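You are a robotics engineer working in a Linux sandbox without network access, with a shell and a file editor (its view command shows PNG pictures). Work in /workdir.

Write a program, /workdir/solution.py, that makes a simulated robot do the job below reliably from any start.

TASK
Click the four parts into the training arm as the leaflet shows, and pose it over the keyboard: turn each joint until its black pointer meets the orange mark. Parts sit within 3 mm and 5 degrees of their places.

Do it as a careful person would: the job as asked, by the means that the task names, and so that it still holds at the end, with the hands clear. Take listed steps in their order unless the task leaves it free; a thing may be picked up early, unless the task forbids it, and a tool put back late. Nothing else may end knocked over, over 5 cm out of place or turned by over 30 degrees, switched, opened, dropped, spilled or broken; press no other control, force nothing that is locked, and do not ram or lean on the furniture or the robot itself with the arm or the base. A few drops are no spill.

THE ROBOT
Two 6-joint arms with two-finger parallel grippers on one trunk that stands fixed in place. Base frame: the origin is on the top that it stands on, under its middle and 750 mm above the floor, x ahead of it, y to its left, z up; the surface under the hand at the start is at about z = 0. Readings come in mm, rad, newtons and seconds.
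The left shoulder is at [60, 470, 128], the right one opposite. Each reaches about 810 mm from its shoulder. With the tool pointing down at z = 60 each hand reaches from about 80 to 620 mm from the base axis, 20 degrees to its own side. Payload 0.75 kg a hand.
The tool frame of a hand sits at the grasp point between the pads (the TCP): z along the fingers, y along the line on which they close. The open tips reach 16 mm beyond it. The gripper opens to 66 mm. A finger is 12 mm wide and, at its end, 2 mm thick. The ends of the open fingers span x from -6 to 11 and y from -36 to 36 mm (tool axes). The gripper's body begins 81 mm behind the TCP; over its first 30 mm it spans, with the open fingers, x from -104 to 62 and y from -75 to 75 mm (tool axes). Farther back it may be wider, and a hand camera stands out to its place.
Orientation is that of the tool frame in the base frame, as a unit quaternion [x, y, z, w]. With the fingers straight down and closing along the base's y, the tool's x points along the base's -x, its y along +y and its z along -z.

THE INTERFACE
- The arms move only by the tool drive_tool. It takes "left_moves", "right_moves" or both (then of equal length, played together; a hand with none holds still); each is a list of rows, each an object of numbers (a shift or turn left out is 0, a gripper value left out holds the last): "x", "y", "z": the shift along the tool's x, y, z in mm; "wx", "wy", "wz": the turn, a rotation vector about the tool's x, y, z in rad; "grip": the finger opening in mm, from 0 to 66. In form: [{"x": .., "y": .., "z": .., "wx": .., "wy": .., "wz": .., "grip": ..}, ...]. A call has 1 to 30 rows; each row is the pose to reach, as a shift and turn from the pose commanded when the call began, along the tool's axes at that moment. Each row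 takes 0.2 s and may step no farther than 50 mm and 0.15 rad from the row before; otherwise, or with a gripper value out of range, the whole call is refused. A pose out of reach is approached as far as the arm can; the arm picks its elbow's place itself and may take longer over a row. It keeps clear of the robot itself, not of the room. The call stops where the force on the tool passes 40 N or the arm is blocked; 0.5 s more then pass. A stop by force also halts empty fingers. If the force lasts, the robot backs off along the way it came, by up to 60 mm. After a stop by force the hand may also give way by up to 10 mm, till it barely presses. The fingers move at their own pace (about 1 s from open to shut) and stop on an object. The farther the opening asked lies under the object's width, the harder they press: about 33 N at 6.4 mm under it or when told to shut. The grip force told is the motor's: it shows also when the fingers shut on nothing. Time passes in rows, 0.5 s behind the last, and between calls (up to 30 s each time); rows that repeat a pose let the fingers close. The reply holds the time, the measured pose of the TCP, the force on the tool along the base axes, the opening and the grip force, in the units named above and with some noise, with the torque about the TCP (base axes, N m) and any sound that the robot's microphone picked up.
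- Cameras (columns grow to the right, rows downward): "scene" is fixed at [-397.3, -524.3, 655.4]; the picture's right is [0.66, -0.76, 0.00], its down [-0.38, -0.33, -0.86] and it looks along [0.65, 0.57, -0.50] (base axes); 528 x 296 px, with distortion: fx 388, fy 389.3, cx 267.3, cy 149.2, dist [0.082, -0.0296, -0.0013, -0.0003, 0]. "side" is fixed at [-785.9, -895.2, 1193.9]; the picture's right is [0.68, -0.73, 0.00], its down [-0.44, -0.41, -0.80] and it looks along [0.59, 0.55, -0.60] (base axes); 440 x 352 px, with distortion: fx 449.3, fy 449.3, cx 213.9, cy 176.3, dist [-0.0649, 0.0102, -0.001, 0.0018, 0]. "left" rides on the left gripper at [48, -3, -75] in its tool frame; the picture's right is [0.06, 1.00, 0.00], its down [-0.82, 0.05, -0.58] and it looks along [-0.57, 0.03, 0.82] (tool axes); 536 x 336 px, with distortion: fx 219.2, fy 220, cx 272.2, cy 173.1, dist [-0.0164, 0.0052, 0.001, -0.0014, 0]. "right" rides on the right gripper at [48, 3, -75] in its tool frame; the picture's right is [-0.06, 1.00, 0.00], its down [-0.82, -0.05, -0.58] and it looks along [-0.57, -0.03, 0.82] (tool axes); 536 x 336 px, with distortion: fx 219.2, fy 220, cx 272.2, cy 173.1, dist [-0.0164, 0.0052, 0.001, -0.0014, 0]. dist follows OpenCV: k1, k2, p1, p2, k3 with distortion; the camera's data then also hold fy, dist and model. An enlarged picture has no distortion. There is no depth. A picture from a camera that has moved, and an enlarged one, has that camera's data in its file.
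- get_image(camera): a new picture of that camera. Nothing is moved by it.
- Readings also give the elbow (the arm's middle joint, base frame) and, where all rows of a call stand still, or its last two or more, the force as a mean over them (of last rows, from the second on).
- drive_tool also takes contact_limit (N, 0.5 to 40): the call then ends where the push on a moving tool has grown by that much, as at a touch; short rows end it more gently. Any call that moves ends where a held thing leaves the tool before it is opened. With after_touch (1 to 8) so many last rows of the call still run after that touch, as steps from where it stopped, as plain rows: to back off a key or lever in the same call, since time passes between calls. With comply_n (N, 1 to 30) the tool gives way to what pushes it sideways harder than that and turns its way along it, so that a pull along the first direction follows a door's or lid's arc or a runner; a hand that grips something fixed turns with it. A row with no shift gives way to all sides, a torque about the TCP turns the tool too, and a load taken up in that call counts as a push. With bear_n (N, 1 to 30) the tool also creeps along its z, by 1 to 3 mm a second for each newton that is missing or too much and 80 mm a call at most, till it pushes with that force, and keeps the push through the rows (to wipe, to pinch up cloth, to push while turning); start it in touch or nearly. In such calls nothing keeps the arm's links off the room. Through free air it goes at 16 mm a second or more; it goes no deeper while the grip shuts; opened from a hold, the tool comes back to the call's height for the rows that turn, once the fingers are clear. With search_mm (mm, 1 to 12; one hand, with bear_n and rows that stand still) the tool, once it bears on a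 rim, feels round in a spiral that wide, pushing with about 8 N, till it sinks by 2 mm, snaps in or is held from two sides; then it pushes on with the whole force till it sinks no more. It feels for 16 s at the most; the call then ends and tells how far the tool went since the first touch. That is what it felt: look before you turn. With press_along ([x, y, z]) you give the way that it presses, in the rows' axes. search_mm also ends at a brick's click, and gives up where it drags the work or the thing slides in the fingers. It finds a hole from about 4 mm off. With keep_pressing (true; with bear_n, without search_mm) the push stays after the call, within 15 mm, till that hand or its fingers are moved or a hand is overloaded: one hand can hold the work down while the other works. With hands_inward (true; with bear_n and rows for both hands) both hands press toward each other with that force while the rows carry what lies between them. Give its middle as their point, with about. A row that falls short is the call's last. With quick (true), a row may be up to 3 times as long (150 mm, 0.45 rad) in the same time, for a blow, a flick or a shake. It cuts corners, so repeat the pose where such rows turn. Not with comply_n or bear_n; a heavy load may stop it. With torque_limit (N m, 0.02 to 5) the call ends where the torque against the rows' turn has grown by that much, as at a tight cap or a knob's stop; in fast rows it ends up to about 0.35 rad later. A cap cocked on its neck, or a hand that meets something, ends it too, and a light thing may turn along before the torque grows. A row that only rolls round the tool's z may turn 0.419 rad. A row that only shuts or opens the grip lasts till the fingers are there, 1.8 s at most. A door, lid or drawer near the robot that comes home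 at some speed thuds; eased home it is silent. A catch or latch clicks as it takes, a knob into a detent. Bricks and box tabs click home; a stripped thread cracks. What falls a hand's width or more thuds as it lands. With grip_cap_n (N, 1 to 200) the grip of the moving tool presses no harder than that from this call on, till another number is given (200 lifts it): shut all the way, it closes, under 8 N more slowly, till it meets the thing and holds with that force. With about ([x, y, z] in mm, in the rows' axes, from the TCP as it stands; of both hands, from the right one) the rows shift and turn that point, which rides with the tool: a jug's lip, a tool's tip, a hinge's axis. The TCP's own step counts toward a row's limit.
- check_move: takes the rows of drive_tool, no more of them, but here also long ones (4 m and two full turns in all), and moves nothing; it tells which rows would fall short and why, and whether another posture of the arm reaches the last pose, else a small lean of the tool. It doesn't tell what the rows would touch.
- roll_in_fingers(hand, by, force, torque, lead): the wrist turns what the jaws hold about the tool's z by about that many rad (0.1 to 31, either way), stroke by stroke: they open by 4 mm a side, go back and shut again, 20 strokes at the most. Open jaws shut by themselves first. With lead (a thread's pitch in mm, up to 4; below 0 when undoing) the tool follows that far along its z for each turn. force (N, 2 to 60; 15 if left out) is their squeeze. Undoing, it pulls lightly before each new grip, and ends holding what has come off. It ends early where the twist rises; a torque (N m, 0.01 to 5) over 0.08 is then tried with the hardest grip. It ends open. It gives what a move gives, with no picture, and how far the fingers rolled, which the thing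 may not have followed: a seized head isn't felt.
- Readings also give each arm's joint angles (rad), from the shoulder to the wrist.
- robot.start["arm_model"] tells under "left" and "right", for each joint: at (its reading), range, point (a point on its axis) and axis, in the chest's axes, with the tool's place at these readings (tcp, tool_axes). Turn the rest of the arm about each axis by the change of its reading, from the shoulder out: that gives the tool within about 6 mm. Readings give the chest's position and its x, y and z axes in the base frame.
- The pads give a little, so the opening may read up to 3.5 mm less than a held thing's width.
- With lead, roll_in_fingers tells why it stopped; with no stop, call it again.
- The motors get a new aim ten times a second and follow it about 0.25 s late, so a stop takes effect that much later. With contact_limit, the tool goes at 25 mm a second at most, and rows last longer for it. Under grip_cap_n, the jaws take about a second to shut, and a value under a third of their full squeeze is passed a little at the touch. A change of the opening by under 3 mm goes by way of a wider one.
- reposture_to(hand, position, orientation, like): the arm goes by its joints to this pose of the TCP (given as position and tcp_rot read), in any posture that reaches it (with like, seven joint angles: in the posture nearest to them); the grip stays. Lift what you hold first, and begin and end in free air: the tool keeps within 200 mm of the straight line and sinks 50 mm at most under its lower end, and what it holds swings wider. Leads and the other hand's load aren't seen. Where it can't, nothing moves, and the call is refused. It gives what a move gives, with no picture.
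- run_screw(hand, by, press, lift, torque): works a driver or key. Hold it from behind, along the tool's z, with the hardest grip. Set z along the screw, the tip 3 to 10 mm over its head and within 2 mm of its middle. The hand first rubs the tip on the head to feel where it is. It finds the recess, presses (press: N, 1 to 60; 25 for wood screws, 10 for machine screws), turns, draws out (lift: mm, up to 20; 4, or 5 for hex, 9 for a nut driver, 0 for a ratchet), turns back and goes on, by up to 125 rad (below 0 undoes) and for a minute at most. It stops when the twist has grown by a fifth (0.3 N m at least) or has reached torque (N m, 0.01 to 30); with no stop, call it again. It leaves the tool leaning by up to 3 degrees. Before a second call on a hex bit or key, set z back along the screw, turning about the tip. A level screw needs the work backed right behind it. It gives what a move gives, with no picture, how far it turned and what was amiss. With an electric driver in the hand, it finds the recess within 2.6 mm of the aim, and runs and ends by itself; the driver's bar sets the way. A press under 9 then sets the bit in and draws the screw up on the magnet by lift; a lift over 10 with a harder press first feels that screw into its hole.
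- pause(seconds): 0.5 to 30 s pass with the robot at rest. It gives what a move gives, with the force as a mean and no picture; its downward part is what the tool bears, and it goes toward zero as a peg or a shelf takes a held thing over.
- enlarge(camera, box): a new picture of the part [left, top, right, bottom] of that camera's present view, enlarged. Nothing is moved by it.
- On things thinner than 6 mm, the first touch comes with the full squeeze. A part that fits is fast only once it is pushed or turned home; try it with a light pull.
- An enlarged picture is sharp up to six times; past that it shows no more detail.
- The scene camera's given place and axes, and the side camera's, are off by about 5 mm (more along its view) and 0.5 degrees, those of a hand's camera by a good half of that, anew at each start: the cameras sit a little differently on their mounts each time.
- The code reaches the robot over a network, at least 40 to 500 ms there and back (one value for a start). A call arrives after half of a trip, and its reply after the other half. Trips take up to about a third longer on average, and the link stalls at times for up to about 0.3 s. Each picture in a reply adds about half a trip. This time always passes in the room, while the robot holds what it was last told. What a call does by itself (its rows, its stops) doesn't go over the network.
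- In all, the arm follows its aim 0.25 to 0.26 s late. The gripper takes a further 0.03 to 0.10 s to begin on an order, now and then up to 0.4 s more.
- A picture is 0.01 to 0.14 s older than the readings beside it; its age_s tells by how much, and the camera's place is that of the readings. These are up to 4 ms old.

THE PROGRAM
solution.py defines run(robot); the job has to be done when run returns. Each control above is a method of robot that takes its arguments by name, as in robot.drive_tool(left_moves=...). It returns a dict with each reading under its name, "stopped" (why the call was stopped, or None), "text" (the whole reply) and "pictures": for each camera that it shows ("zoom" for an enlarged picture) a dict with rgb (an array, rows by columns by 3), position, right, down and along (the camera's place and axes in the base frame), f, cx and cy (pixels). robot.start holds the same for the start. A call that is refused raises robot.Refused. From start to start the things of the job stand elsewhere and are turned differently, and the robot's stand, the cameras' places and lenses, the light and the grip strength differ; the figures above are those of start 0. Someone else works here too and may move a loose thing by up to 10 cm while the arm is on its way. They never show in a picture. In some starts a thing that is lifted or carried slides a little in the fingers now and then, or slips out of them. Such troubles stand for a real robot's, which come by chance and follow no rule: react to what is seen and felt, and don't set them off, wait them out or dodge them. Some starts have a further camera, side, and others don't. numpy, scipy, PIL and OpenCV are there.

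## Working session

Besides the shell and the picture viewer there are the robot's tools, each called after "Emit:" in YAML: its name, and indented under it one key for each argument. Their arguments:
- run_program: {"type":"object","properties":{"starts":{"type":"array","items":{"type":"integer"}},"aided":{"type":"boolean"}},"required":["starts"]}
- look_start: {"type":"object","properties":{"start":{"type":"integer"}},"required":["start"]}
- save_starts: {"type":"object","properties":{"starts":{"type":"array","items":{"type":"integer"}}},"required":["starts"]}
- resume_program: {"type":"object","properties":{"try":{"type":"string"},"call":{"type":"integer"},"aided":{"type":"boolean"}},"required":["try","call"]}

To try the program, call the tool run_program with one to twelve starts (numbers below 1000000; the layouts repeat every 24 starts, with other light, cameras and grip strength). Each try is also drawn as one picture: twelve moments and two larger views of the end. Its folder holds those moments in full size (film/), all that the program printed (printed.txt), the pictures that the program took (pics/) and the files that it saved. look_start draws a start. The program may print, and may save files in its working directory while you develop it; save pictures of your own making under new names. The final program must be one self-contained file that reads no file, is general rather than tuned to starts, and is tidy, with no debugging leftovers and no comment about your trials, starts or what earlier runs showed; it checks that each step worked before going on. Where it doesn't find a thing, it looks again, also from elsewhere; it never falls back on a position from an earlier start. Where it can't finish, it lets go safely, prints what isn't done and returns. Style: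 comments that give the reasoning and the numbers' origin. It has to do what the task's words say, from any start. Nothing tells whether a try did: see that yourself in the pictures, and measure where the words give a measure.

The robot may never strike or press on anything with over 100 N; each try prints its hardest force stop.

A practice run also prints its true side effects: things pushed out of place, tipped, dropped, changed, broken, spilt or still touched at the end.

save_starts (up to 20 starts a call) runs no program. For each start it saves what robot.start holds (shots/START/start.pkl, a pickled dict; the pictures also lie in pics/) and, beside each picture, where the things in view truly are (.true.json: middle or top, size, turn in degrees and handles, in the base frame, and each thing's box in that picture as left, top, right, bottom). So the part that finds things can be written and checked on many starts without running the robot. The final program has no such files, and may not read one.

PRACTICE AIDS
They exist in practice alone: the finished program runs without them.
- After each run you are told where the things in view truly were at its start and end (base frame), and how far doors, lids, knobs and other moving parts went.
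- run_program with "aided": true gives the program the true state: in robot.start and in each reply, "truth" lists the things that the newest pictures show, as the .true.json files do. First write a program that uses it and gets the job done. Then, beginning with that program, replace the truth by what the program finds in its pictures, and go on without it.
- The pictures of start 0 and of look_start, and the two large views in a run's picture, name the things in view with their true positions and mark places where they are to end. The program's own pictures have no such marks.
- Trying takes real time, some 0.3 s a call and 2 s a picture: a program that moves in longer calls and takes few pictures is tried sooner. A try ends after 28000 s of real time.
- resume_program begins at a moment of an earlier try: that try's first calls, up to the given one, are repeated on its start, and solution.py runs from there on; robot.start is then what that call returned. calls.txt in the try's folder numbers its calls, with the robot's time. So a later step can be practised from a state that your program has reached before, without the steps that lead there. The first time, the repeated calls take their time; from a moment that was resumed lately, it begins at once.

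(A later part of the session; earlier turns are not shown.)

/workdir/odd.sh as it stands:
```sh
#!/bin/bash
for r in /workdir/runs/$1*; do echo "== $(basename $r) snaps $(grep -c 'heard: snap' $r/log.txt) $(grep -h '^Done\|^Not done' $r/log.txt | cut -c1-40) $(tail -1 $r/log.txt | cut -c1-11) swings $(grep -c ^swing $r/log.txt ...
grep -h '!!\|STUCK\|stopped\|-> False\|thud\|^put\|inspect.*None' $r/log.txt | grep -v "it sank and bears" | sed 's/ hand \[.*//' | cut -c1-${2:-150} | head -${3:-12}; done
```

Emit:
run_program:
  starts: [2027,2028,2029,2030,2031,2032,2033,2034,2035,2036,2037,2038]
  aided: true

```text
start 2027: the program ran to its end; ended at 1493 s after 613 calls; force stops 0; side effects: none; picture: runs/059_start2027/film.png
truly, at the start (base frame, mm): battery pack middle [145.0, 52.0, 25.0], turned 2.0 degrees; radio receiver middle [204.0, -57.0, 25.0], turned 159.0 degrees; signal lamp middle [288.0, 222.0, 16.0], turned 69.0 degrees; stylus middle [327.0, 58.0, 63.0], turned 2.0 degrees; training arm wrist middle [192.0, 348.0, 145.0], turned to -45.0 degrees (shut -75.0, open 75.0); left mouse button middle [322.0, -44.0, 23.0], slid to -0.0 (shut 0.0, open 1.0); usb stick middle [372.0, -192.0, 154.0], turned -177.0 degrees; scroll wheel middle [325.0, -59.0, 22.0], turned to -0.0 degrees (shut 0.0, open 360.0); right mouse button middle [318.0, -73.0, 23.0], slid to -0.0 (shut 0.0, open 1.0); mouse middle [295.0, -55.0, 18.0], turned -98.0 degrees; training arm elbow middle [192.0, 274.0, 166.0], turned to 45.0 degrees (shut -75.0, open 45.0); arm kit rack middle [227.0, 55.0, 40.0], turned 2.0 degrees; eject button middle [388.0, -222.0, 255.0], slid to -0.0 (shut 0.0, open 1.0); training arm shoulder middle [192.0, 210.0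, 196.0], turned to 0.0 degrees (shut -30.0, open 75.0); disc tray middle [451.0, -214.0, 262.0], slid to 0.0 (shut 0.0, open 130.0); keypad point key middle [469.0, 21.0, 20.0], slid to -0.0 (shut 0.0, open 4.0)
truly, at the end (base frame, mm): battery pack middle [119.0, 246.0, 33.0], turned -90.0 degrees; radio receiver middle [120.0, 168.0, 39.0], turned 89.0 degrees; signal lamp middle [465.0, 283.0, 147.0], turned -165.0 degrees; stylus middle [492.0, 291.0, 124.0], turned 6.0 degrees; training arm wrist middle [464.0, 283.0, 131.0], turned to -15.0 degrees (shut -75.0, open 75.0); training arm elbow middle [385.0, 262.0, 140.0], turned to -44.6 degrees (shut -75.0, open 45.0); training arm shoulder middle [273.0, 232.0, 148.0], turned to 60.4 degrees (shut -30.0, open 75.0); training arm leaflet middle [261.0, -281.0, 115.0], turned -88.0 degrees; left alt key middle [461.0, 356.0, 20.0], slid to -0.0 (shut 0.0, open 4.0); letter x key middle [480.0, 350.0, 22.0], slid to -0.0 (shut 0.0, open 4.0); letter c key middle [481.0, 331.0, 22.0], slid to -0.0 (shut 0.0, open 4.0); letter z key middle [480.0, 369.0, 22.0], slid to -0.0 (shut 0.0, open 4.0); left system key middle [460.0, 380.0, 20.0], slid to -0.0 (shut 0.0, open 4.0); letter d key middle [499.0, 340.0, 23.0], slid to -0.0 (shut 0.0, open 4.0); letter s key middle [499.0, 360.0, 23.0], slid to -0.0 (shut 0.0, open 4.0); letter v key middle [481.0, 311.0, 22.0], slid to -0.0 (shut 0.0, open 4.0)
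truly, parts that move: training arm wrist turns from -75 (shut) to 75 (open) degrees: -45 at the start, -45.5 to -15 on the way, -15 at the end; left mouse button slides from 0 (shut) to 1 (open) mm: -0 at the start, -0 to -0 on the way, -0 at the end; scroll wheel turns from 0 (shut) to 360 (open) degrees: -0 at the start, -0 to -0 on the way, -0 at the end; right mouse button slides from 0 (shut) to 1 (open) mm: -0 at the start, -0 to -0 on the way, -0 at the end; training arm elbow turns from -75 (shut) to 45 (open) degrees: 45 at the start, -44.7 to 45 on the way, -44.6 at the end; eject button slides from 0 (shut) to 1 (open) mm: -0 at the start, -0 to -0 on the way, -0 at the end; training arm shoulder turns from -30 (shut) to 75 (open) degrees: 0 at the start, 0 to 60.4 on the way, 60.4 at the end; disc tray slides from 0 (shut) to 130 (open) mm: 0 at the start, 0 to 0 on the way, 0 at the end

start 2028: the program ran to its end; ended at 964 s after 408 calls; force stops 0; side effects: none; picture: runs/059_start2028/film.png
truly, at the start (base frame, mm): battery pack middle [112.0, -49.0, 18.0], turned -81.0 degrees; radio receiver middle [388.0, 10.0, 25.0], turned 36.0 degrees; signal lamp middle [371.0, 241.0, 16.0], turned -49.0 degrees; stylus middle [330.0, 55.0, 63.0], turned 0.0 degrees; training arm shoulder middle [192.0, 210.0, 196.0], turned to 0.0 degrees (shut -30.0, open 75.0); training arm elbow middle [192.0, 274.0, 166.0], turned to 45.0 degrees (shut -75.0, open 45.0); usb stick middle [372.0, -192.0, 154.0], turned -177.0 degrees; left mouse button middle [322.0, -44.0, 23.0], slid to -0.0 (shut 0.0, open 1.0); scroll wheel middle [325.0, -59.0, 22.0], turned to -0.0 degrees (shut 0.0, open 360.0); right mouse button middle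 [318.0, -73.0, 23.0], slid to -0.0 (shut 0.0, open 1.0); mouse middle [295.0, -55.0, 18.0], turned -98.0 degrees; training arm wrist middle [192.0, 348.0, 145.0], turned to -45.0 degrees (shut -75.0, open 75.0); arm kit rack middle [230.0, 55.0, 40.0], turned 0.0 degrees; disc tray middle [451.0, -214.0, 262.0], slid to 0.0 (shut 0.0, open 130.0); training arm turret middle [192.0, 210.0, 68.0], turned to 90.0 degrees (shut -45.0, open 135.0); keypad point key middle [469.0, 21.0, 20.0], slid to -0.0 (shut 0.0, open 4.0)
truly, at the end (base frame, mm): battery pack middle [120.0, 246.0, 32.0], turned 89.0 degrees; radio receiver middle [120.0, 168.0, 39.0], turned -90.0 degrees; signal lamp middle [466.0, 283.0, 144.0], turned 105.0 degrees; stylus middle [492.0, 290.0, 120.0], turned 6.0 degrees; training arm wrist middle [464.0, 282.0, 128.0], turned to -14.8 degrees (shut -75.0, open 75.0); training arm elbow middle [385.0, 261.0, 138.0], turned to -44.4 degrees (shut -75.0, open 45.0); training arm shoulder middle [273.0, 232.0, 147.0], turned to 60.8 degrees (shut -30.0, open 75.0); training arm leaflet middle [261.0, -281.0, 115.0], turned -88.0 degrees; left alt key middle [461.0, 356.0, 20.0], slid to -0.0 (shut 0.0, open 4.0); letter x key middle [480.0, 350.0, 22.0], slid to -0.0 (shut 0.0, open 4.0); letter c key middle [481.0, 331.0, 22.0], slid to -0.0 (shut 0.0, open 4.0); letter z key middle [480.0, 369.0, 22.0], slid to -0.0 (shut 0.0, open 4.0); left system key middle [460.0, 380.0, 20.0], slid to -0.0 (shut 0.0, open 4.0); letter d key middle [499.0, 340.0, 23.0], slid to -0.0 (shut 0.0, open 4.0); letter s key middle [499.0, 360.0, 23.0], slid to -0.0 (shut 0.0, open 4.0); letter v key middle [481.0, 311.0, 22.0], slid to -0.0 (shut 0.0, open 4.0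)
truly, parts that move: training arm shoulder turns from -30 (shut) to 75 (open) degrees: 0 at the start, 0 to 60.8 on the way, 60.8 at the end; training arm elbow turns from -75 (shut) to 45 (open) degrees: 45 at the start, -44.8 to 45 on the way, -44.4 at the end; left mouse button slides from 0 (shut) to 1 (open) mm: -0 at the start, -0 to -0 on the way, -0 at the end; scroll wheel turns from 0 (shut) to 360 (open) degrees: -0 at the start, -0 to -0 on the way, -0 at the end; right mouse button slides from 0 (shut) to 1 (open) mm: -0 at the start, -0 to -0 on the way, -0 at the end; training arm wrist turns from -75 (shut) to 75 (open) degrees: -45 at the start, -45.3 to -14.8 on the way, -14.8 at the end; disc tray slides from 0 (shut) to 130 (open) mm: 0 at the start, 0 to 0 on the way, 0 at the end; training arm turret turns from -45 (shut) to 135 (open) degrees: 90 at the start, 14.8 to 90 on the way, 14.9 at the end

start 2029: the program ran to its end; ended at 835 s after 390 calls; force stops 0; side effects: none; picture: runs/059_start2029/film.png
truly, at the start (base frame, mm): battery pack middle [169.0, 52.0, 25.0], turned -3.0 degrees; radio receiver middle [286.0, 125.0, 25.0], turned -32.0 degrees; signal lamp middle [352.0, 142.0, 16.0], turned 17.0 degrees; stylus middle [351.0, 42.0, 63.0], turned -3.0 degrees; usb stick middle [372.0, -192.0, 154.0], turned -177.0 degrees; left mouse button middle [322.0, -44.0, 23.0], slid to -0.0 (shut 0.0, open 1.0); training arm shoulder middle [192.0, 210.0, 196.0], turned to 0.0 degrees (shut -30.0, open 75.0); scroll wheel middle [325.0, -59.0, 22.0], turned to -0.0 degrees (shut 0.0, open 360.0); right mouse button middle [318.0, -73.0, 23.0], slid to -0.0 (shut 0.0, open 1.0); training arm elbow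 middle [192.0, 274.0, 166.0], turned to 45.0 degrees (shut -75.0, open 45.0); disc tray middle [451.0, -214.0, 262.0], slid to 0.0 (shut 0.0, open 130.0); mouse middle [295.0, -55.0, 18.0], turned -98.0 degrees; training arm wrist middle [192.0, 348.0, 145.0], turned to -45.0 degrees (shut -75.0, open 75.0); keypad point key middle [469.0, 21.0, 20.0], slid to -0.0 (shut 0.0, open 4.0); keypad enter key middle [479.0, 2.0, 21.0], slid to -0.0 (shut 0.0, open 4.0); keypad zero key middle [468.0, 49.0, 20.0], slid to -0.0 (shut 0.0, open 4.0)
truly, at the end (base frame, mm): battery pack middle [120.0, 246.0, 32.0], turned -90.0 degrees; radio receiver middle [120.0, 168.0, 39.0], turned -90.0 degrees; signal lamp middle [465.0, 284.0, 146.0], turned -75.0 degrees; stylus middle [492.0, 291.0, 123.0], turned -174.0 degrees; training arm shoulder middle [273.0, 232.0, 147.0], turned to 60.4 degrees (shut -30.0, open 75.0); training arm elbow middle [385.0, 262.0, 139.0], turned to -44.5 degrees (shut -75.0, open 45.0); training arm wrist middle [464.0, 283.0, 130.0], turned to -15.0 degrees (shut -75.0, open 75.0); training arm turret middle [192.0, 210.0, 68.0], turned to 15.1 degrees (shut -45.0, open 135.0); training arm leaflet middle [265.0, -285.0, 115.0], turned -90.0 degrees; training arm middle [170.0, 210.0, 13.0], turned -90.0 degrees; space key middle [462.0, 290.0, 20.0], slid to -0.0 (shut 0.0, open 4.0); right alt key middle [464.0, 223.0, 20.0], slid to -0.0 (shut 0.0, open 4.0); right system key middle [465.0, 199.0, 20.0], slid to -0.0 (shut 0.0, open 4.0); usb stick middle [330.0, -441.0, 8.0], turned -22.0 degrees; letter n key middle [482.0, 273.0, 22.0], slid to -0.0 (shut 0.0, open 4.0); letter m key middle [482.0, 254.0, 22.0], slid to -0.0 (shut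 0.0, open 4.0)
truly, parts that move: left mouse button slides from 0 (shut) to 1 (open) mm: -0 at the start, -0 to -0 on the way, -0 at the end; training arm shoulder turns from -30 (shut) to 75 (open) degrees: 0 at the start, 0 to 60.4 on the way, 60.4 at the end; scroll wheel turns from 0 (shut) to 360 (open) degrees: -0 at the start, -0 to -0 on the way, -0 at the end; right mouse button slides from 0 (shut) to 1 (open) mm: -0 at the start, -0 to -0 on the way, -0 at the end; training arm elbow turns from -75 (shut) to 45 (open) degrees: 45 at the start, -44.8 to 45 on the way, -44.5 at the end; disc tray slides from 0 (shut) to 130 (open) mm: 0 at the start, 0 to 0 on the way, 0 at the end; training arm wrist turns from -75 (shut) to 75 (open) degrees: -45 at the start, -45.1 to -15 on the way, -15 at the end; keypad point key slides from 0 (shut) to 4 (open) mm: -0 at the start, -0 to -0 on the way, -0 at the end

start 2030: the program ran to its end; ended at 1033 s after 457 calls; force stops 0; side effects: none; picture: runs/059_start2030/film.png
truly, at the start (base frame, mm): battery pack middle [107.0, -43.0, 14.0], turned -4.0 degrees; radio receiver middle [318.0, 191.0, 25.0], turned 45.0 degrees; signal lamp middle [389.0, 38.0, 16.0], turned -140.0 degrees; stylus middle [320.0, 37.0, 63.0], turned 0.0 degrees; left mouse button middle [322.0, -44.0, 23.0], slid to -0.0 (shut 0.0, open 1.0); left alt key middle [461.0, 356.0, 20.0], slid to -0.0 (shut 0.0, open 4.0); left system key middle [460.0, 380.0, 20.0], slid to -0.0 (shut 0.0, open 4.0); letter x key middle [480.0, 350.0, 22.0], slid to -0.0 (shut 0.0, open 4.0); scroll wheel middle [325.0, -59.0, 22.0], turned to -0.0 degrees (shut 0.0, open 360.0); letter z key middle [480.0, 369.0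, 22.0], slid to -0.0 (shut 0.0, open 4.0); letter c key middle [481.0, 331.0, 22.0], slid to -0.0 (shut 0.0, open 4.0); right mouse button middle [318.0, -73.0, 23.0], slid to -0.0 (shut 0.0, open 1.0); left control key middle [460.0, 406.0, 20.0], slid to -0.0 (shut 0.0, open 4.0); mouse middle [295.0, -55.0, 18.0], turned -98.0 degrees; left shift key middle [479.0, 400.0, 22.0], slid to -0.0 (shut 0.0, open 4.0); letter s key middle [499.0, 360.0, 23.0], slid to -0.0 (shut 0.0, open 4.0)
truly, at the end (base frame, mm): battery pack middle [120.0, 246.0, 32.0], turned 89.0 degrees; radio receiver middle [120.0, 168.0, 39.0], turned -91.0 degrees; signal lamp middle [465.0, 283.0, 146.0], turned -164.0 degrees; stylus middle [492.0, 290.0, 123.0], turned 24.0 degrees; training arm shoulder middle [273.0, 232.0, 147.0], turned to 60.5 degrees (shut -30.0, open 75.0); training arm elbow middle [385.0, 262.0, 139.0], turned to -44.5 degrees (shut -75.0, open 45.0); training arm wrist middle [464.0, 283.0, 130.0], turned to -14.9 degrees (shut -75.0, open 75.0); training arm turret middle [192.0, 210.0, 68.0], turned to 15.0 degrees (shut -45.0, open 135.0); training arm leaflet middle [265.0, -285.0, 115.0], turned -90.0 degrees; eject button middle [388.0, -222.0, 255.0], slid to -0.0 (shut 0.0, open 1.0); training arm middle [170.0, 210.0, 13.0], turned -90.0 degrees; space key middle [462.0, 290.0, 20.0], slid to -0.0 (shut 0.0, open 4.0); right alt key middle [464.0, 223.0, 20.0], slid to -0.0 (shut 0.0, open 4.0); right system key middle [465.0, 199.0, 20.0], slid to -0.0 (shut 0.0, open 4.0); letter n key middle [482.0, 273.0, 22.0], slid to -0.0 (shut 0.0, open 4.0); letter m key middle [482.0, 254.0, 22.0], slid to -0.0 (shut 0.0, open 4.0)
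truly, parts that move: left mouse button slides from 0 (shut) to 1 (open) mm: -0 at the start, -0 to -0 on the way, -0 at the end; left alt key slides from 0 (shut) to 4 (open) mm: -0 at the start, -0 to -0 on the way, -0 at the end; left system key slides from 0 (shut) to 4 (open) mm: -0 at the start, -0 to -0 on the way, -0 at the end; letter x key slides from 0 (shut) to 4 (open) mm: -0 at the start, -0 to -0 on the way, -0 at the end; scroll wheel turns from 0 (shut) to 360 (open) degrees: -0 at the start, -0 to -0 on the way, -0 at the end; letter z key slides from 0 (shut) to 4 (open) mm: -0 at the start, -0 to -0 on the way, -0 at the end; letter c key slides from 0 (shut) to 4 (open) mm: -0 at the start, -0 to -0 on the way, -0 at the end; right mouse button slides from 0 (shut) to 1 (open) mm: -0 at the start, -0 to -0 on the way, -0 at the end

start 2031: the program ran to its end; ended at 1009 s after 447 calls; force stops 0; side effects: none; picture: runs/059_start2031/film.png
truly, at the start (base frame, mm): battery pack middle [113.0, -106.0, 18.0], turned -2.0 degrees; radio receiver middle [205.0, 52.0, 25.0], turned 166.0 degrees; signal lamp middle [373.0, 150.0, 16.0], turned 106.0 degrees; stylus middle [344.0, -1.0, 63.0], turned -1.0 degrees; usb stick middle [372.0, -242.0, 154.0], turned -177.0 degrees; training arm elbow middle [192.0, 224.0, 166.0], turned to 45.0 degrees (shut -75.0, open 45.0); training arm shoulder middle [192.0, 160.0, 196.0], turned to 0.0 degrees (shut -30.0, open 75.0); training arm wrist middle [192.0, 298.0, 145.0], turned to -45.0 degrees (shut -75.0, open 75.0); left mouse button middle [322.0, -94.0, 23.0], slid to -0.0 (shut 0.0, open 1.0); scroll wheel middle [325.0, -109.0, 22.0], turned to -0.0 degrees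 (shut 0.0, open 360.0); right mouse button middle [318.0, -123.0, 23.0], slid to -0.0 (shut 0.0, open 1.0); disc tray middle [451.0, -264.0, 262.0], slid to 0.0 (shut 0.0, open 130.0); mouse middle [295.0, -105.0, 18.0], turned -98.0 degrees; space key middle [462.0, 240.0, 20.0], slid to -0.0 (shut 0.0, open 4.0); training arm turret middle [192.0, 160.0, 68.0], turned to 90.0 degrees (shut -45.0, open 135.0); right alt key middle [464.0, 173.0, 20.0], slid to -0.0 (shut 0.0, open 4.0)
truly, at the end (base frame, mm): battery pack middle [120.0, 196.0, 32.0], turned 89.0 degrees; radio receiver middle [120.0, 118.0, 39.0], turned 89.0 degrees; signal lamp middle [465.0, 233.0, 146.0], turned -75.0 degrees; stylus middle [492.0, 240.0, 122.0], turned 114.0 degrees; training arm elbow middle [385.0, 212.0, 139.0], turned to -44.6 degrees (shut -75.0, open 45.0); training arm shoulder middle [273.0, 182.0, 147.0], turned to 60.6 degrees (shut -30.0, open 75.0); training arm wrist middle [464.0, 233.0, 130.0], turned to -14.9 degrees (shut -75.0, open 75.0); training arm leaflet middle [265.0, -335.0, 115.0], turned -90.0 degrees; eject button middle [388.0, -272.0, 255.0], slid to -0.0 (shut 0.0, open 1.0); usb stick middle [372.0, -242.0, 154.0], turned -177.0 degrees; training arm turret middle [192.0, 160.0, 68.0], turned to 15.0 degrees (shut -45.0, open 135.0); left alt key middle [461.0, 306.0, 20.0], slid to -0.0 (shut 0.0, open 4.0); left system key middle [460.0, 330.0, 20.0], slid to -0.0 (shut 0.0, open 4.0); disc tray middle [451.0, -264.0, 262.0], slid to 0.0 (shut 0.0, open 130.0); space key middle [462.0, 240.0, 20.0], slid to -0.0 (shut 0.0, open 4.0); left control key middle [460.0, 356.0, 20.0], slid to -0.0 (shut 0.0, open 4.0)
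truly, parts that move: training arm elbow turns from -75 (shut) to 45 (open) degrees: 45 at the start, -45 to 45 on the way, -44.6 at the end; training arm shoulder turns from -30 (shut) to 75 (open) degrees: 0 at the start, 0 to 60.6 on the way, 60.6 at the end; training arm wrist turns from -75 (shut) to 75 (open) degrees: -45 at the start, -45.4 to -14.9 on the way, -14.9 at the end; left mouse button slides from 0 (shut) to 1 (open) mm: -0 at the start, -0 to -0 on the way, -0 at the end; scroll wheel turns from 0 (shut) to 360 (open) degrees: -0 at the start, -0 to -0 on the way, -0 at the end; right mouse button slides from 0 (shut) to 1 (open) mm: -0 at the start, -0 to -0 on the way, -0 at the end; disc tray slides from 0 (shut) to 130 (open) mm: 0 at the start, 0 to 0 on the way, 0 at the end; space key slides from 0 (shut) to 4 (open) mm: -0 at the start, -0 to -0 on the way, -0 at the end

start 2032: the program ran to its end; ended at 966 s after 401 calls; force stops 0; side effects: none; picture: runs/059_start2032/film.png
truly, at the start (base frame, mm): battery pack middle [110.0, -82.0, 18.0], turned 80.0 degrees; radio receiver middle [390.0, 144.0, 25.0], turned 119.0 degrees; signal lamp middle [347.0, 11.0, 16.0], turned 63.0 degrees; stylus middle [318.0, 68.0, 63.0], turned 0.0 degrees; usb stick middle [372.0, -193.0, 154.0], turned -177.0 degrees; training arm shoulder middle [192.0, 210.0, 196.0], turned to 0.0 degrees (shut -30.0, open 75.0); disc tray middle [450.0, -215.0, 262.0], slid to 0.0 (shut 0.0, open 130.0); training arm elbow middle [192.0, 274.0, 166.0], turned to 45.0 degrees (shut -75.0, open 45.0); right mouse button middle [318.0, -73.0, 23.0], slid to -0.0 (shut 0.0, open 1.0); scroll wheel middle [325.0, -59.0, 22.0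], turned to -0.0 degrees (shut 0.0, open 360.0); left mouse button middle [322.0, -44.0, 23.0], slid to -0.0 (shut 0.0, open 1.0); mouse middle [295.0, -55.0, 18.0], turned -98.0 degrees; training arm wrist middle [192.0, 348.0, 145.0], turned to -45.0 degrees (shut -75.0, open 75.0); keypad enter key middle [479.0, 2.0, 21.0], slid to -0.0 (shut 0.0, open 4.0); keypad point key middle [469.0, 21.0, 20.0], slid to -0.0 (shut 0.0, open 4.0); computer middle [588.0, -184.0, 173.0], turned -87.0 degrees
truly, at the end (base frame, mm): battery pack middle [120.0, 246.0, 32.0], turned -90.0 degrees; radio receiver middle [120.0, 168.0, 39.0], turned -91.0 degrees; signal lamp middle [465.0, 283.0, 146.0], turned 105.0 degrees; stylus middle [492.0, 291.0, 123.0], turned 6.0 degrees; training arm wrist middle [464.0, 283.0, 130.0], turned to -14.9 degrees (shut -75.0, open 75.0); training arm elbow middle [385.0, 262.0, 139.0], turned to -44.6 degrees (shut -75.0, open 45.0); training arm shoulder middle [273.0, 232.0, 147.0], turned to 60.5 degrees (shut -30.0, open 75.0); training arm leaflet middle [265.0, -285.0, 115.0], turned -90.0 degrees; left alt key middle [461.0, 356.0, 20.0], slid to -0.0 (shut 0.0, open 4.0); letter x key middle [480.0, 350.0, 22.0], slid to -0.0 (shut 0.0, open 4.0); letter c key middle [481.0, 331.0, 22.0], slid to -0.0 (shut 0.0, open 4.0); letter z key middle [480.0, 369.0, 22.0], slid to -0.0 (shut 0.0, open 4.0); left system key middle [460.0, 380.0, 20.0], slid to -0.0 (shut 0.0, open 4.0); letter d key middle [499.0, 340.0, 23.0], slid to -0.0 (shut 0.0, open 4.0); letter s key middle [499.0, 360.0, 23.0], slid to -0.0 (shut 0.0, open 4.0); letter v key middle [481.0, 311.0, 22.0], slid to -0.0 (shut 0.0, open 4.0)
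truly, parts that move: training arm shoulder turns from -30 (shut) to 75 (open) degrees: 0 at the start, 0 to 60.7 on the way, 60.5 at the end; disc tray slides from 0 (shut) to 130 (open) mm: 0 at the start, 0 to 0 on the way, 0 at the end; training arm elbow turns from -75 (shut) to 45 (open) degrees: 45 at the start, -44.8 to 45 on the way, -44.6 at the end; right mouse button slides from 0 (shut) to 1 (open) mm: -0 at the start, -0 to -0 on the way, -0 at the end; scroll wheel turns from 0 (shut) to 360 (open) degrees: -0 at the start, -0 to -0 on the way, -0 at the end; left mouse button slides from 0 (shut) to 1 (open) mm: -0 at the start, -0 to -0 on the way, -0 at the end; training arm wrist turns from -75 (shut) to 75 (open) degrees: -45 at the start, -45.3 to -14.9 on the way, -14.9 at the end; keypad enter key slides from 0 (shut) to 4 (open) mm: -0 at the start, -0 to -0 on the way, -0 at the end

start 2033: the simulator could not run this start; take another

start 2034: the program ran to its end; ended at 871 s after 414 calls; force stops 0; side effects: none; picture: runs/059_start2034/film.png
truly, at the start (base frame, mm): battery pack middle [193.0, -55.0, 18.0], turned -13.0 degrees; radio receiver middle [304.0, 138.0, 25.0], turned -110.0 degrees; signal lamp middle [375.0, 115.0, 16.0], turned -177.0 degrees; stylus middle [296.0, 51.0, 63.0], turned 2.0 degrees; training arm shoulder middle [192.0, 210.0, 196.0], turned to 0.0 degrees (shut -30.0, open 75.0); training arm elbow middle [192.0, 274.0, 166.0], turned to 45.0 degrees (shut -75.0, open 45.0); training arm wrist middle [192.0, 348.0, 145.0], turned to -45.0 degrees (shut -75.0, open 75.0); left mouse button middle [322.0, -44.0, 23.0], slid to -0.0 (shut 0.0, open 1.0); scroll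 wheel middle [325.0, -59.0, 22.0], turned to -0.0 degrees (shut 0.0, open 360.0); right mouse button middle [318.0, -73.0, 23.0], slid to -0.0 (shut 0.0, open 1.0); mouse middle [295.0, -55.0, 18.0], turned -98.0 degrees; usb stick middle [372.0, -192.0, 154.0], turned -177.0 degrees; arm kit rack middle [196.0, 46.0, 40.0], turned 2.0 degrees; training arm turret middle [192.0, 210.0, 68.0], turned to 90.0 degrees (shut -45.0, open 135.0); keypad point key middle [469.0, 21.0, 20.0], slid to -0.0 (shut 0.0, open 4.0); keypad zero key middle [468.0, 49.0, 20.0], slid to -0.0 (shut 0.0, open 4.0)
truly, at the end (base frame, mm): battery pack middle [120.0, 246.0, 32.0], turned -91.0 degrees; radio receiver middle [120.0, 168.0, 39.0], turned 90.0 degrees; signal lamp middle [466.0, 282.0, 145.0], turned 105.0 degrees; stylus middle [492.0, 289.0, 122.0], turned -65.0 degrees; training arm wrist middle [464.0, 282.0, 129.0], turned to -14.9 degrees (shut -75.0, open 75.0); training arm elbow middle [385.0, 261.0, 139.0], turned to -44.6 degrees (shut -75.0, open 45.0); training arm shoulder middle [273.0, 231.0, 147.0], turned to 60.6 degrees (shut -30.0, open 75.0); training arm leaflet middle [265.0, -285.0, 115.0], turned -90.0 degrees; left alt key middle [461.0, 356.0, 20.0], slid to -0.0 (shut 0.0, open 4.0); letter x key middle [480.0, 350.0, 22.0], slid to -0.0 (shut 0.0, open 4.0); letter c key middle [481.0, 331.0, 22.0], slid to -0.0 (shut 0.0, open 4.0); letter z key middle [480.0, 369.0, 22.0], slid to -0.0 (shut 0.0, open 4.0); left system key middle [460.0, 380.0, 20.0], slid to -0.0 (shut 0.0, open 4.0); letter d key middle [499.0, 340.0, 23.0], slid to -0.0 (shut 0.0, open 4.0); letter s key middle [499.0, 360.0, 23.0], slid to -0.0 (shut 0.0, open 4.0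); letter v key middle [481.0, 311.0, 22.0], slid to -0.0 (shut 0.0, open 4.0)
truly, parts that move: training arm shoulder turns from -30 (shut) to 75 (open) degrees: 0 at the start, 0 to 60.6 on the way, 60.6 at the end; training arm elbow turns from -75 (shut) to 45 (open) degrees: 45 at the start, -44.9 to 45 on the way, -44.6 at the end; training arm wrist turns from -75 (shut) to 75 (open) degrees: -45 at the start, -45.5 to -14.9 on the way, -14.9 at the end; left mouse button slides from 0 (shut) to 1 (open) mm: -0 at the start, -0 to -0 on the way, -0 at the end; scroll wheel turns from 0 (shut) to 360 (open) degrees: -0 at the start, -0 to -0 on the way, -0 at the end; right mouse button slides from 0 (shut) to 1 (open) mm: -0 at the start, -0 to -0 on the way, -0 at the end; training arm turret turns from -45 (shut) to 135 (open) degrees: 90 at the start, 14.6 to 90.5 on the way, 14.8 at the end; keypad point key slides from 0 (shut) to 4 (open) mm: -0 at the start, -0 to -0 on the way, -0 at the end

start 2035: the simulator could not run this start; take another

start 2036: the program ran to its end; ended at 920 s after 406 calls; force stops 0; side effects: none; picture: runs/059_start2036/film.png
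truly, at the start (base frame, mm): battery pack middle [177.0, 22.0, 25.0], turned -2.0 degrees; radio receiver middle [300.0, 123.0, 25.0], turned 7.0 degrees; signal lamp middle [206.0, -100.0, 16.0], turned 55.0 degrees; stylus middle [359.0, 15.0, 63.0], turned -2.0 degrees; training arm shoulder middle [192.0, 160.0, 196.0], turned to 0.0 degrees (shut -30.0, open 75.0); training arm elbow middle [192.0, 224.0, 166.0], turned to 45.0 degrees (shut -75.0, open 45.0); usb stick middle [372.0, -236.0, 154.0], turned -179.0 degrees; left mouse button middle [322.0, -94.0, 23.0], slid to -0.0 (shut 0.0, open 1.0); scroll wheel middle [325.0, -109.0, 22.0], turned to -0.0 degrees (shut 0.0, open 360.0); right mouse button middle [318.0, -123.0, 23.0], slid to -0.0 (shut 0.0, open 1.0); training arm wrist middle [192.0, 298.0, 145.0], turned to -45.0 degrees (shut -75.0, open 75.0); disc tray middle [450.0, -260.0, 262.0], slid to 0.3 (shut 0.0, open 130.0); mouse middle [295.0, -105.0, 18.0], turned -98.0 degrees; keypad point key middle [469.0, -29.0, 20.0], slid to -0.0 (shut 0.0, open 4.0); training arm turret middle [192.0, 160.0, 68.0], turned to 90.0 degrees (shut -45.0, open 135.0); keypad enter key middle [479.0, -48.0, 21.0], slid to -0.0 (shut 0.0, open 4.0)
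truly, at the end (base frame, mm): battery pack middle [120.0, 196.0, 32.0], turned -91.0 degrees; radio receiver middle [120.0, 118.0, 39.0], turned -90.0 degrees; signal lamp middle [465.0, 234.0, 146.0], turned 105.0 degrees; stylus middle [492.0, 241.0, 123.0], turned 96.0 degrees; training arm elbow middle [385.0, 212.0, 139.0], turned to -44.7 degrees (shut -75.0, open 45.0); training arm shoulder middle [273.0, 182.0, 147.0], turned to 60.5 degrees (shut -30.0, open 75.0); training arm wrist middle [464.0, 234.0, 130.0], turned to -15.0 degrees (shut -75.0, open 75.0); training arm leaflet middle [265.0, -335.0, 115.0], turned -90.0 degrees; training arm turret middle [192.0, 160.0, 68.0], turned to 15.2 degrees (shut -45.0, open 135.0); usb stick middle [372.0, -236.0, 154.0], turned -179.0 degrees; left alt key middle [461.0, 306.0, 20.0], slid to -0.0 (shut 0.0, open 4.0); left system key middle [460.0, 330.0, 20.0], slid to -0.0 (shut 0.0, open 4.0); disc tray middle [450.0, -260.0, 262.0], slid to 0.3 (shut 0.0, open 130.0); space key middle [462.0, 240.0, 20.0], slid to -0.0 (shut 0.0, open 4.0); left control key middle [460.0, 356.0, 20.0], slid to -0.0 (shut 0.0, open 4.0); fan lead middle [328.0, 438.0, 19.0]
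truly, parts that move: training arm shoulder turns from -30 (shut) to 75 (open) degrees: 0 at the start, -0.2 to 60.5 on the way, 60.5 at the end; training arm elbow turns from -75 (shut) to 45 (open) degrees: 45 at the start, -45.2 to 45 on the way, -44.7 at the end; left mouse button slides from 0 (shut) to 1 (open) mm: -0 at the start, -0 to -0 on the way, -0 at the end; scroll wheel turns from 0 (shut) to 360 (open) degrees: -0 at the start, -0 to -0 on the way, -0 at the end; right mouse button slides from 0 (shut) to 1 (open) mm: -0 at the start, -0 to -0 on the way, -0 at the end; training arm wrist turns from -75 (shut) to 75 (open) degrees: -45 at the start, -45.3 to -15 on the way, -15 at the end; disc tray slides from 0 (shut) to 130 (open) mm: 0.3 at the start, 0.3 to 0.3 on the way, 0.3 at the end; keypad point key slides from 0 (shut) to 4 (open) mm: -0 at the start, -0 to -0 on the way, -0 at the end

start 2037: the program ran to its end; ended at 1093 s after 482 calls; force stops 0; side effects: none; picture: runs/059_start2037/film.png
truly, at the start (base frame, mm): battery pack middle [195.0, -35.0, 18.0], turned -91.0 degrees; radio receiver middle [222.0, 52.0, 32.0], turned 12.0 degrees; signal lamp middle [272.0, 4.0, 10.0], turned 5.0 degrees; stylus middle [328.0, 74.0, 63.0], turned 12.0 degrees; eject button middle [388.0, -222.0, 255.0], slid to -0.0 (shut 0.0, open 1.0); space key middle [462.0, 290.0, 20.0], slid to -0.0 (shut 0.0, open 4.0); letter n key middle [482.0, 273.0, 22.0], slid to -0.0 (shut 0.0, open 4.0); right alt key middle [464.0, 223.0, 20.0], slid to -0.0 (shut 0.0, open 4.0); letter b key middle [481.0, 292.0, 22.0], slid to -0.0 (shut 0.0, open 4.0); letter m key middle [482.0, 254.0, 22.0], slid to -0.0 (shut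 0.0, open 4.0); training arm elbow middle [192.0, 274.0, 166.0], turned to 45.0 degrees (shut -75.0, open 45.0); letter v key middle [481.0, 311.0, 22.0], slid to -0.0 (shut 0.0, open 4.0); comma key middle [483.0, 235.0, 22.0], slid to -0.0 (shut 0.0, open 4.0); training arm shoulder middle [192.0, 210.0, 196.0], turned to 0.0 degrees (shut -30.0, open 75.0); letter h key middle [501.0, 283.0, 23.0], slid to -0.0 (shut 0.0, open 4.0); letter j key middle [501.0, 264.0, 23.0], slid to -0.0 (shut 0.0, open 4.0)
truly, at the end (base frame, mm): battery pack middle [120.0, 246.0, 32.0], turned -90.0 degrees; radio receiver middle [120.0, 168.0, 39.0], turned 90.0 degrees; signal lamp middle [467.0, 282.0, 137.0], turned 14.0 degrees; stylus middle [493.0, 289.0, 114.0], turned 115.0 degrees; training arm wrist middle [465.0, 282.0, 122.0], turned to -14.8 degrees (shut -75.0, open 75.0); training arm elbow middle [386.0, 261.0, 133.0], turned to -44.4 degrees (shut -75.0, open 45.0); training arm shoulder middle [274.0, 232.0, 145.0], turned to 62.1 degrees (shut -30.0, open 75.0); training arm leaflet middle [265.0, -285.0, 115.0], turned -90.0 degrees; left alt key middle [461.0, 356.0, 20.0], slid to -0.0 (shut 0.0, open 4.0); letter x key middle [480.0, 350.0, 22.0], slid to -0.0 (shut 0.0, open 4.0); letter c key middle [481.0, 331.0, 22.0], slid to -0.0 (shut 0.0, open 4.0); letter z key middle [480.0, 369.0, 22.0], slid to -0.0 (shut 0.0, open 4.0); left system key middle [460.0, 380.0, 20.0], slid to -0.0 (shut 0.0, open 4.0); letter d key middle [499.0, 340.0, 23.0], slid to -0.0 (shut 0.0, open 4.0); letter s key middle [499.0, 360.0, 23.0], slid to -0.0 (shut 0.0, open 4.0); letter v key middle [481.0, 311.0, 22.0], slid to -0.0 (shut 0.0, open 4.0)
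truly, parts that move: eject button slides from 0 (shut) to 1 (open) mm: -0 at the start, -0 to -0 on the way, -0 at the end; space key slides from 0 (shut) to 4 (open) mm: -0 at the start, -0 to -0 on the way, -0 at the end; letter n key slides from 0 (shut) to 4 (open) mm: -0 at the start, -0 to -0 on the way, -0 at the end; right alt key slides from 0 (shut) to 4 (open) mm: -0 at the start, -0 to -0 on the way, -0 at the end; letter b key slides from 0 (shut) to 4 (open) mm: -0 at the start, -0 to -0 on the way, -0 at the end; letter m key slides from 0 (shut) to 4 (open) mm: -0 at the start, -0 to -0 on the way, -0 at the end; training arm elbow turns from -75 (shut) to 45 (open) degrees: 45 at the start, -44.8 to 45 on the way, -44.4 at the end; letter v key slides from 0 (shut) to 4 (open) mm: -0 at the start, -0 to -0 on the way, -0 at the end

start 2038: the program ran to its end; ended at 985 s after 398 calls; force stops 0; side effects: none; picture: runs/059_start2038/film.png
truly, at the start (base frame, mm): battery pack middle [146.0, -7.0, 18.0], turned -103.0 degrees; radio receiver middle [288.0, 229.0, 25.0], turned 5.0 degrees; signal lamp middle [270.0, 60.0, 16.0], turned 17.0 degrees; stylus middle [330.0, 105.0, 63.0], turned 0.0 degrees; training arm shoulder middle [192.0, 264.0, 196.0], turned to 2.5 degrees (shut -30.0, open 75.0); training arm elbow middle [192.0, 326.0, 163.0], turned to 45.0 degrees (shut -75.0, open 45.0); training arm wrist middle [192.0, 399.0, 132.0], turned to -37.4 degrees (shut -75.0, open 75.0); training arm turret middle [192.0, 260.0, 68.0], turned to 90.2 degrees (shut -45.0, open 135.0); twenty-four volt fan middle [425.0, -430.0, 13.0], turned -71.0 degrees; twenty-four volt fan rotor middle [425.0, -430.0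, 11.0], turned to -0.0 degrees (shut 0.0, open 360.0); twelve volt fan middle [398.0, -560.0, 13.0], turned -94.0 degrees; twelve volt fan rotor middle [398.0, -560.0, 11.0], turned to -0.0 degrees (shut 0.0, open 360.0); usb stick middle [330.0, -391.0, 8.0], turned -22.0 degrees; blank disc middle [275.0, -500.0, 10.0], turned -90.0 degrees; disc holder middle [275.0, -500.0, 10.0], turned -90.0 degrees; space key middle [462.0, 340.0, 20.0], slid to -0.0 (shut 0.0, open 4.0)
truly, at the end (base frame, mm): battery pack middle [120.0, 296.0, 32.0], turned 90.0 degrees; radio receiver middle [120.0, 218.0, 39.0], turned -90.0 degrees; signal lamp middle [465.0, 332.0, 147.0], turned -76.0 degrees; stylus middle [492.0, 339.0, 124.0], turned -84.0 degrees; training arm wrist middle [464.0, 331.0, 131.0], turned to -15.0 degrees (shut -75.0, open 75.0); training arm elbow middle [385.0, 310.0, 140.0], turned to -44.6 degrees (shut -75.0, open 45.0); twenty-four volt fan middle [425.0, -430.0, 13.0], turned -71.0 degrees; twenty-four volt fan rotor middle [425.0, -430.0, 11.0], turned to -0.0 degrees (shut 0.0, open 360.0); training arm shoulder middle [273.0, 281.0, 148.0], turned to 60.4 degrees (shut -30.0, open 75.0); twelve volt fan middle [398.0, -560.0, 13.0], turned -94.0 degrees; twelve volt fan rotor middle [398.0, -560.0, 11.0], turned to -0.0 degrees (shut 0.0, open 360.0); usb stick middle [330.0, -391.0, 8.0], turned -22.0 degrees; blank disc middle [275.0, -500.0, 10.0], turned -90.0 degrees; left alt key middle [461.0, 406.0, 20.0], slid to -0.0 (shut 0.0, open 4.0); letter x key middle [480.0, 400.0, 22.0], slid to -0.0 (shut 0.0, open 4.0); letter c key middle [480.0, 381.0, 22.0], slid to -0.0 (shut 0.0, open 4.0)
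truly, parts that move: training arm shoulder turns from -30 (shut) to 75 (open) degrees: 2.5 at the start, 2.3 to 60.4 on the way, 60.4 at the end; training arm elbow turns from -75 (shut) to 45 (open) degrees: 45 at the start, -44.7 to 45 on the way, -44.6 at the end; training arm wrist turns from -75 (shut) to 75 (open) degrees: -37.4 at the start, -44.2 to -15 on the way, -15 at the end; training arm turret turns from -45 (shut) to 135 (open) degrees: 90.2 at the start, 14.6 to 90.2 on the way, 14.9 at the end; twenty-four volt fan rotor turns from 0 (shut) to 360 (open) degrees: -0 at the start, -0 to -0 on the way, -0 at the end; twelve volt fan rotor turns from 0 (shut) to 360 (open) degrees: -0 at the start, -0 to -0 on the way, -0 at the end; space key slides from 0 (shut) to 4 (open) mm: -0 at the start, -0 to -0 on the way, -0 at the end; top fan rotor turns from 0 (shut) to 360 (open) degrees: -0 at the start, -0 to -0 on the way, -0 at the end
```

```bash
cd /workdir; ./odd.sh 059 170 40 | grep -v "^covered.*False"
```

```text
== 059_start2027 snaps 4 Done. real 1615 s swings 4 surveys 3
   !! c70 short 22 mm 3.2 deg; q0 [-1.2, 0.57, 1.37, 0.47, 1.85, -2.55] goal [-1.47, 0.53, 1.21, 0.37, 1.28, -1.3] now [-1.48, 0.57, 1.22, 0.38, 1.29, -1.31] 
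   !! c101 short 21 mm 2.5 deg; q0 [-1.35, 0.68, 1.19, 0.16, 1.17, 2.08] goal [-1.35, 0.63, 1.06, 0.15, 1.35, 2.11] now [-1.35, 0.66, 1.09, 0.16, 1.34, 2.1] 
   !! c103 short 114 mm 69.7 deg; q0 [-1.35, 0.66, 1.09, 0.16, 1.34, 2.1] goal [-1.47, 0.33, 1.49, 0.07, 1.39, 1.18] now [-1.55, 0.65, 0.99, 0.1, 1.45, 2.32] 
press_in(radio, [0. 0. 0.] y180.0 t0.0) c102-103 t305 STUCK there is no free way for the hand
identify(radio, [ 94.1 -70.8  44. ]) c115-119 t342 -> False [ 93.5 -69.4  73.3] y138.5 t4.7 | receiver [86.0, -13.0, 8.0][-81.0, 90]
put([343.3 349.2   8.1] y9.0 t90.3) c154-165 t480 -> None
pick(radio, 239) c174-185 t544 -> False
identify(radio, [344.  333.4   7.5]) c185-191 t558 -> False [341.4 351.2   7.5] y8.2 t90.1 | receiver [389.0, 360.0, 8.0][9.0, 90]
put([345.8 409.4   7.9] y0.0 t90.0) c225-232 t683 -> None
put([345.8 391.4   0. ] y180.0 t0.0) c252-261 t770 -> None
put([345.8 391.4   0. ] y30.0 t0.0) c334-341 t983 -> None
== 059_start2028 snaps 4 Done. real 1129 s swings 4 surveys 1
put([341.8 392.7   0. ] y150.0 t0.0) c152-160 t461 -> None
== 059_start2029 snaps 4 Done. real 1002 s swings 4 surveys 1
== 059_start2030 snaps 4 Done. real 1204 s swings 4 surveys 1
put([341.5 416.3  13.8] y0.0 t90.0) c129-132 t372 STUCK the battery pack has shifted too far in the fingers
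put([326.4 408.1  14.5] y56.9 t91.0) c135-142 t395 -> None
put([341.5 398.3   0. ] y180.0 t0.0) c172-181 t508 -> None
== 059_start2031 snaps 4 Done. real 1159 s swings 4 surveys 1
   !! c123 short 21 mm 2.1 deg; q0 [-1.47, 0.87, 0.85, 0.0, 1.35, 0.13] goal [-1.47, 0.85, 0.66, 0.0, 1.56, 0.13] now [-1.48, 0.87, 0.7, 0.0, 1.54, 0.13] 
put([339.6 343.9   0. ] y-90.0 t0.0) c124-133 t376 -> None
put([279.6 343.4   0. ] y-60.0 t0.0) c265-277 t698 -> None
== 059_start2032 snaps 4 Done. real 1104 s swings 4 surveys 1
put([335.3 396.2   0. ] y60.0 t0.0) c128-136 t404 -> None
== 059_start2034 snaps 4 Done. real 1033 s swings 4 surveys 1
put([343.5 387.8   0. ] y-120.0 t0.0) c134-143 t358 -> None
== 059_start2036 snaps 4 Done. real 1025 s swings 4 surveys 1
== 059_start2037 snaps 4 Done. real 1311 s swings 4 surveys 1
put([337.7 362.    9.7] y96.7 t89.7) c247-255 t608 -> None
put([229.8 360.    0. ] y-150.0 t0.0) c279-288 t718 -> None
pick(stylus, 936) c380-384 t902 -> False
== 059_start2038 snaps 4 Done. real 1117 s swings 4 surveys 1
put([158.1  21.8   0. ] y0.0 t0.0) c221-230 t611 -> None
pick(stylus, 1513) c304-308 t794 -> False
```

```bash
cd /workdir && grep -v "^  f[0-9]" runs/059_start2027/log.txt | sed -n 14,42p | cut -c1-260; echo; grep -v "^  f[0-9]" runs/059_start2037/log.txt | grep -A40 "^drop_in(signal" | cut -c1-230
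```

```text
likely_places(stylus) c52-52 t139 -> ([333.  60.  95.], [141.  45.  20.], [159. 147.  95.], [378.  57.  20.]) 
identify(stylus, [333.  60.  95.]) c52-61 t177 -> True [334.3  59.8  19.4] y41.8 t0.2 | stylus [327.0, 58.0, 63.0][2.0, 0]
likely_places(signal) c61-61 t177 -> ([294. 225.  20.]) 
identify(signal, [294. 225.  20.]) c61-69 t205 -> True [293.9 223.8  -0.4] y70.5 t0.7 | lamp [288.0, 222.0, 16.0][69.0, 0]
likely_places(radio) c69-69 t205 -> ([210. -54.  20.]) 
   !! c70 short 22 mm 3.2 deg; q0 [-1.2, 0.57, 1.37, 0.47, 1.85, -2.55] goal [-1.47, 0.53, 1.21, 0.37, 1.28, -1.3] now [-1.48, 0.57, 1.22, 0.38, 1.29, -1.31] 
identify(radio, [210. -54.  20.]) c69-76 t230 -> True [211.6 -55.6  -1. ] y159.6 t0.1 | receiver [204.0, -57.0, 25.0][159.0, 0]
likely_places(battery) c76-76 t230 -> ([153.  63.  35.], [231. -57.  20.], [60.  9. 20.], [429. 156.  35.]) 
identify(battery, [153.  63.  35.]) c76-85 t266 -> True [151.9  52.3   6.8] y2.0 t1.6 | pack [145.0, 52.0, 25.0][2.0, 0]
plan(radio, False) c85-85 t266 -> (364, None) hand [140.6  10.  121.1] y-104.6 t153.9 g65.9
   !! c101 short 21 mm 2.5 deg; q0 [-1.35, 0.68, 1.19, 0.16, 1.17, 2.08] goal [-1.35, 0.63, 1.06, 0.15, 1.35, 2.11] now [-1.35, 0.66, 1.09, 0.16, 1.34, 2.1] 
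check_hold() c101-102 t301 -> None [-1.  -0.2 35.2] y179.2 t169.9
pick(radio, 364) c85-102 t301 -> True hand [206.5 -48.3  78.5] y-19.9 t170.7 g14.9
   !! c103 short 114 mm 69.7 deg; q0 [-1.35, 0.66, 1.09, 0.16, 1.34, 2.1] goal [-1.47, 0.33, 1.49, 0.07, 1.39, 1.18] now [-1.55, 0.65, 0.99, 0.1, 1.45, 2.32] 
press_in(radio, [0. 0. 0.] y180.0 t0.0) c102-103 t305 STUCK there is no free way for the hand
free_hand() c103-104 t306 -> None hand [ 90.9 -68.5 108.4] y-42.5 t174.0 g0.2
see_plate() c104-110 t320 -> None [176.6 210.7   0. ] y0.2 t0.0
see_arm() c110-115 t333 -> None [ 89.9   0.1  44.8 -44.1] | wrist [-45.0] elbow [45.0] shoulder [0.0] leaflet [261.0, -281.0, 115.0][-88.0, 0] turret [90.0] arm [170.0, 210.0, 13.0][-90.0, 0]
recover() c103-115 t333 -> None hand [165.6 341.7 337.4] y119.4 t163.7 g66.1
identify(radio, [ 94.1 -70.8  44. ]) c115-119 t342 -> False [ 93.5 -69.4  73.3] y138.5 t4.7 | receiver [86.0, -13.0, 8.0][-81.0, 90]
  slab ([234.  57.   0.] y3.0 t0.0, 0.40)
survey() c119-137 t395 -> None [234.2  55.9  -0. ] y2.0 t0.0
likely_places(radio) c137-137 t395 -> ([105.  -6.  20.]) 
identify(radio, [105.  -6.  20.]) c137-144 t425 -> True [118.1  -8.6   7.9] y-81.0 t90.3 | receiver [86.0, -13.0, 8.0][-81.0, 90]
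plan(radio, False) c144-144 t425 -> (257, [343.3 349.2   8.1] y9.0 t90.3) hand [108.8 -28.7 113.7] y-59.9 t168.9 g66.1
check_hold() c153-154 t457 -> None [18.8  0.1  9.3] y90.0 t80.1
pick(radio, 257) c144-154 t457 -> True hand [99.  -6.  68.6] y9.1 t170.4 g28.8
check_hold() c155-156 t463 -> None [18.9  0.1  9.2] y90.1 t80.0
   foot radio receiver [180.71, -218.01, -6.45]

drop_in(signal, [0. 0. 0.] y0.0 t0.0) c309-346 t812 -> None hand [471.1 282.9 195.1] y14.9 t179.4 g28.2
inspect(signal) c346-352 t826 -> -0.07 hand [434.3 272.2 227.7] y-164.8 t148.3 g66.0
   ** t855.3 heard: snap
press_home(signal, -0.07) c352-370 t857 -> None hand [470.5 282.7 202.3] y15.0 t178.5 g0.0
inspect(signal) c370-375 t870 -> -1.47 hand [435.6 271.  227.8] y-164.8 t148.5 g66.0
persist(., signal) c234-375 t870 -> None hand [435.6 271.  227.8] y-164.8 t148.5 g66.0
see_arm() c375-380 t883 -> None [ 14.5  60.7 -44.7 -14.3] | elbow [-44.5] shoulder [60.8] wrist [-15.2] turret [14.8] leaflet [265.0, -285.0, 115.0][-90.0, 0] arm [170.0, 210.0, 13.0][-90.0, 0]
covered(stylus) c380-380 t883 -> False hand [260.1 409.1 427.8] y134.8 t153.2 g66.0
plan(stylus, False) c380-380 t883 -> (936, None) hand [260.1 409.1 427.8] y134.8 t153.2 g66.0
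pick(stylus, 936) c380-384 t902 -> False hand [338.   74.1 137.7] y-77.9 t179.3 g27.1
identify(stylus, [337.9  73.4  93.7]) c384-392 t925 -> True [333.3  81.   19.5] y8.3 t3.1 | stylus [327.0, 79.0, 63.0][11.0, 0]
covered(stylus) c392-392 t925 -> False hand [299.3  99.5 152.8] y149.9 t133.9 g66.0
plan(stylus, False) c392-392 t925 -> (936, None) hand [299.3  99.5 152.8] y149.9 t133.9 g66.0
check_hold() c404-405 t958 -> None [ 2.5 -1.4 81.3] y-90.0 t178.7
pick(stylus, 936) c392-405 t958 -> True hand [334.7  83.3 160.4] y-81.9 t175.4 g13.4
check_hold() c411-412 t972 -> None [ 3.3 -0.8 81. ] y-89.9 t179.1
   ~~ c431 lower [0.3, 0.0, -2.0] [-0.1, -0.0, -1.1] F[4, -1, 1] [-0.5, -0.9, -0.0] F[5, -2, 1] [-0.6, -0.9, 0.6] F[5, -1, 2] [0.2, -1.0, 1.7] F[6, -2, 2] [0.2, -1.0, 1.5] F[0, 0, -2] [0.3, -1.0, 1.3] F[3, 0, 0] [0.6, 0.3, 1.0] F[
   foot stylus [0.77, 0.16, 8.47]
release() c453-455 t1031 -> None hand [496.5 288.9 187.7] y14.8 t178.2 g23.4
drop_in(stylus, [0. 0. 0.] y90.0 t0.0) c405-455 t1031 -> None hand [496.5 288.9 187.7] y14.8 t178.2 g23.4
inspect(stylus) c455-461 t1046 -> 1.04 hand [484.5 212.3 175.9] y74.6 t120.5 g65.2
   ** t1064.6 heard: snap
press_home(stylus, 1.04) c461-471 t1066 -> None hand [499.6 288.9 201.2] y14.5 t179.7 g0.2
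inspect(stylus) c471-477 t1083 -> 0.15 hand [483.1 212.1 176.8] y75.4 t120.7 g65.9
persist(., stylus) c380-477 t1083 -> None hand [483.1 212.1 176.8] y75.4 t120.7 g65.9
see_arm() c477-482 t1093 -> None [ 14.6  61.8 -44.  -14.4] | elbow [-44.4] shoulder [62.1] wrist [-14.8] turret [14.8] leaflet [265.0, -285.0, 115.0][-90.0, 0] arm [170.0, 210.0, 13.0][-90.0, 0]
Done.
real 1311 s pack [120.0, 246.0, 32.0][-90.0, 1] receiver [120.0, 168.0, 39.0][90.0, 0] lamp [467.0, 282.0, 137.0][14.0, 3] stylus [493.0, 289.0, 114.0][115.0, 3] elbow [-44.4] shoulder [62.1] wrist [-14.8] turret [14.8] leaflet [2
```

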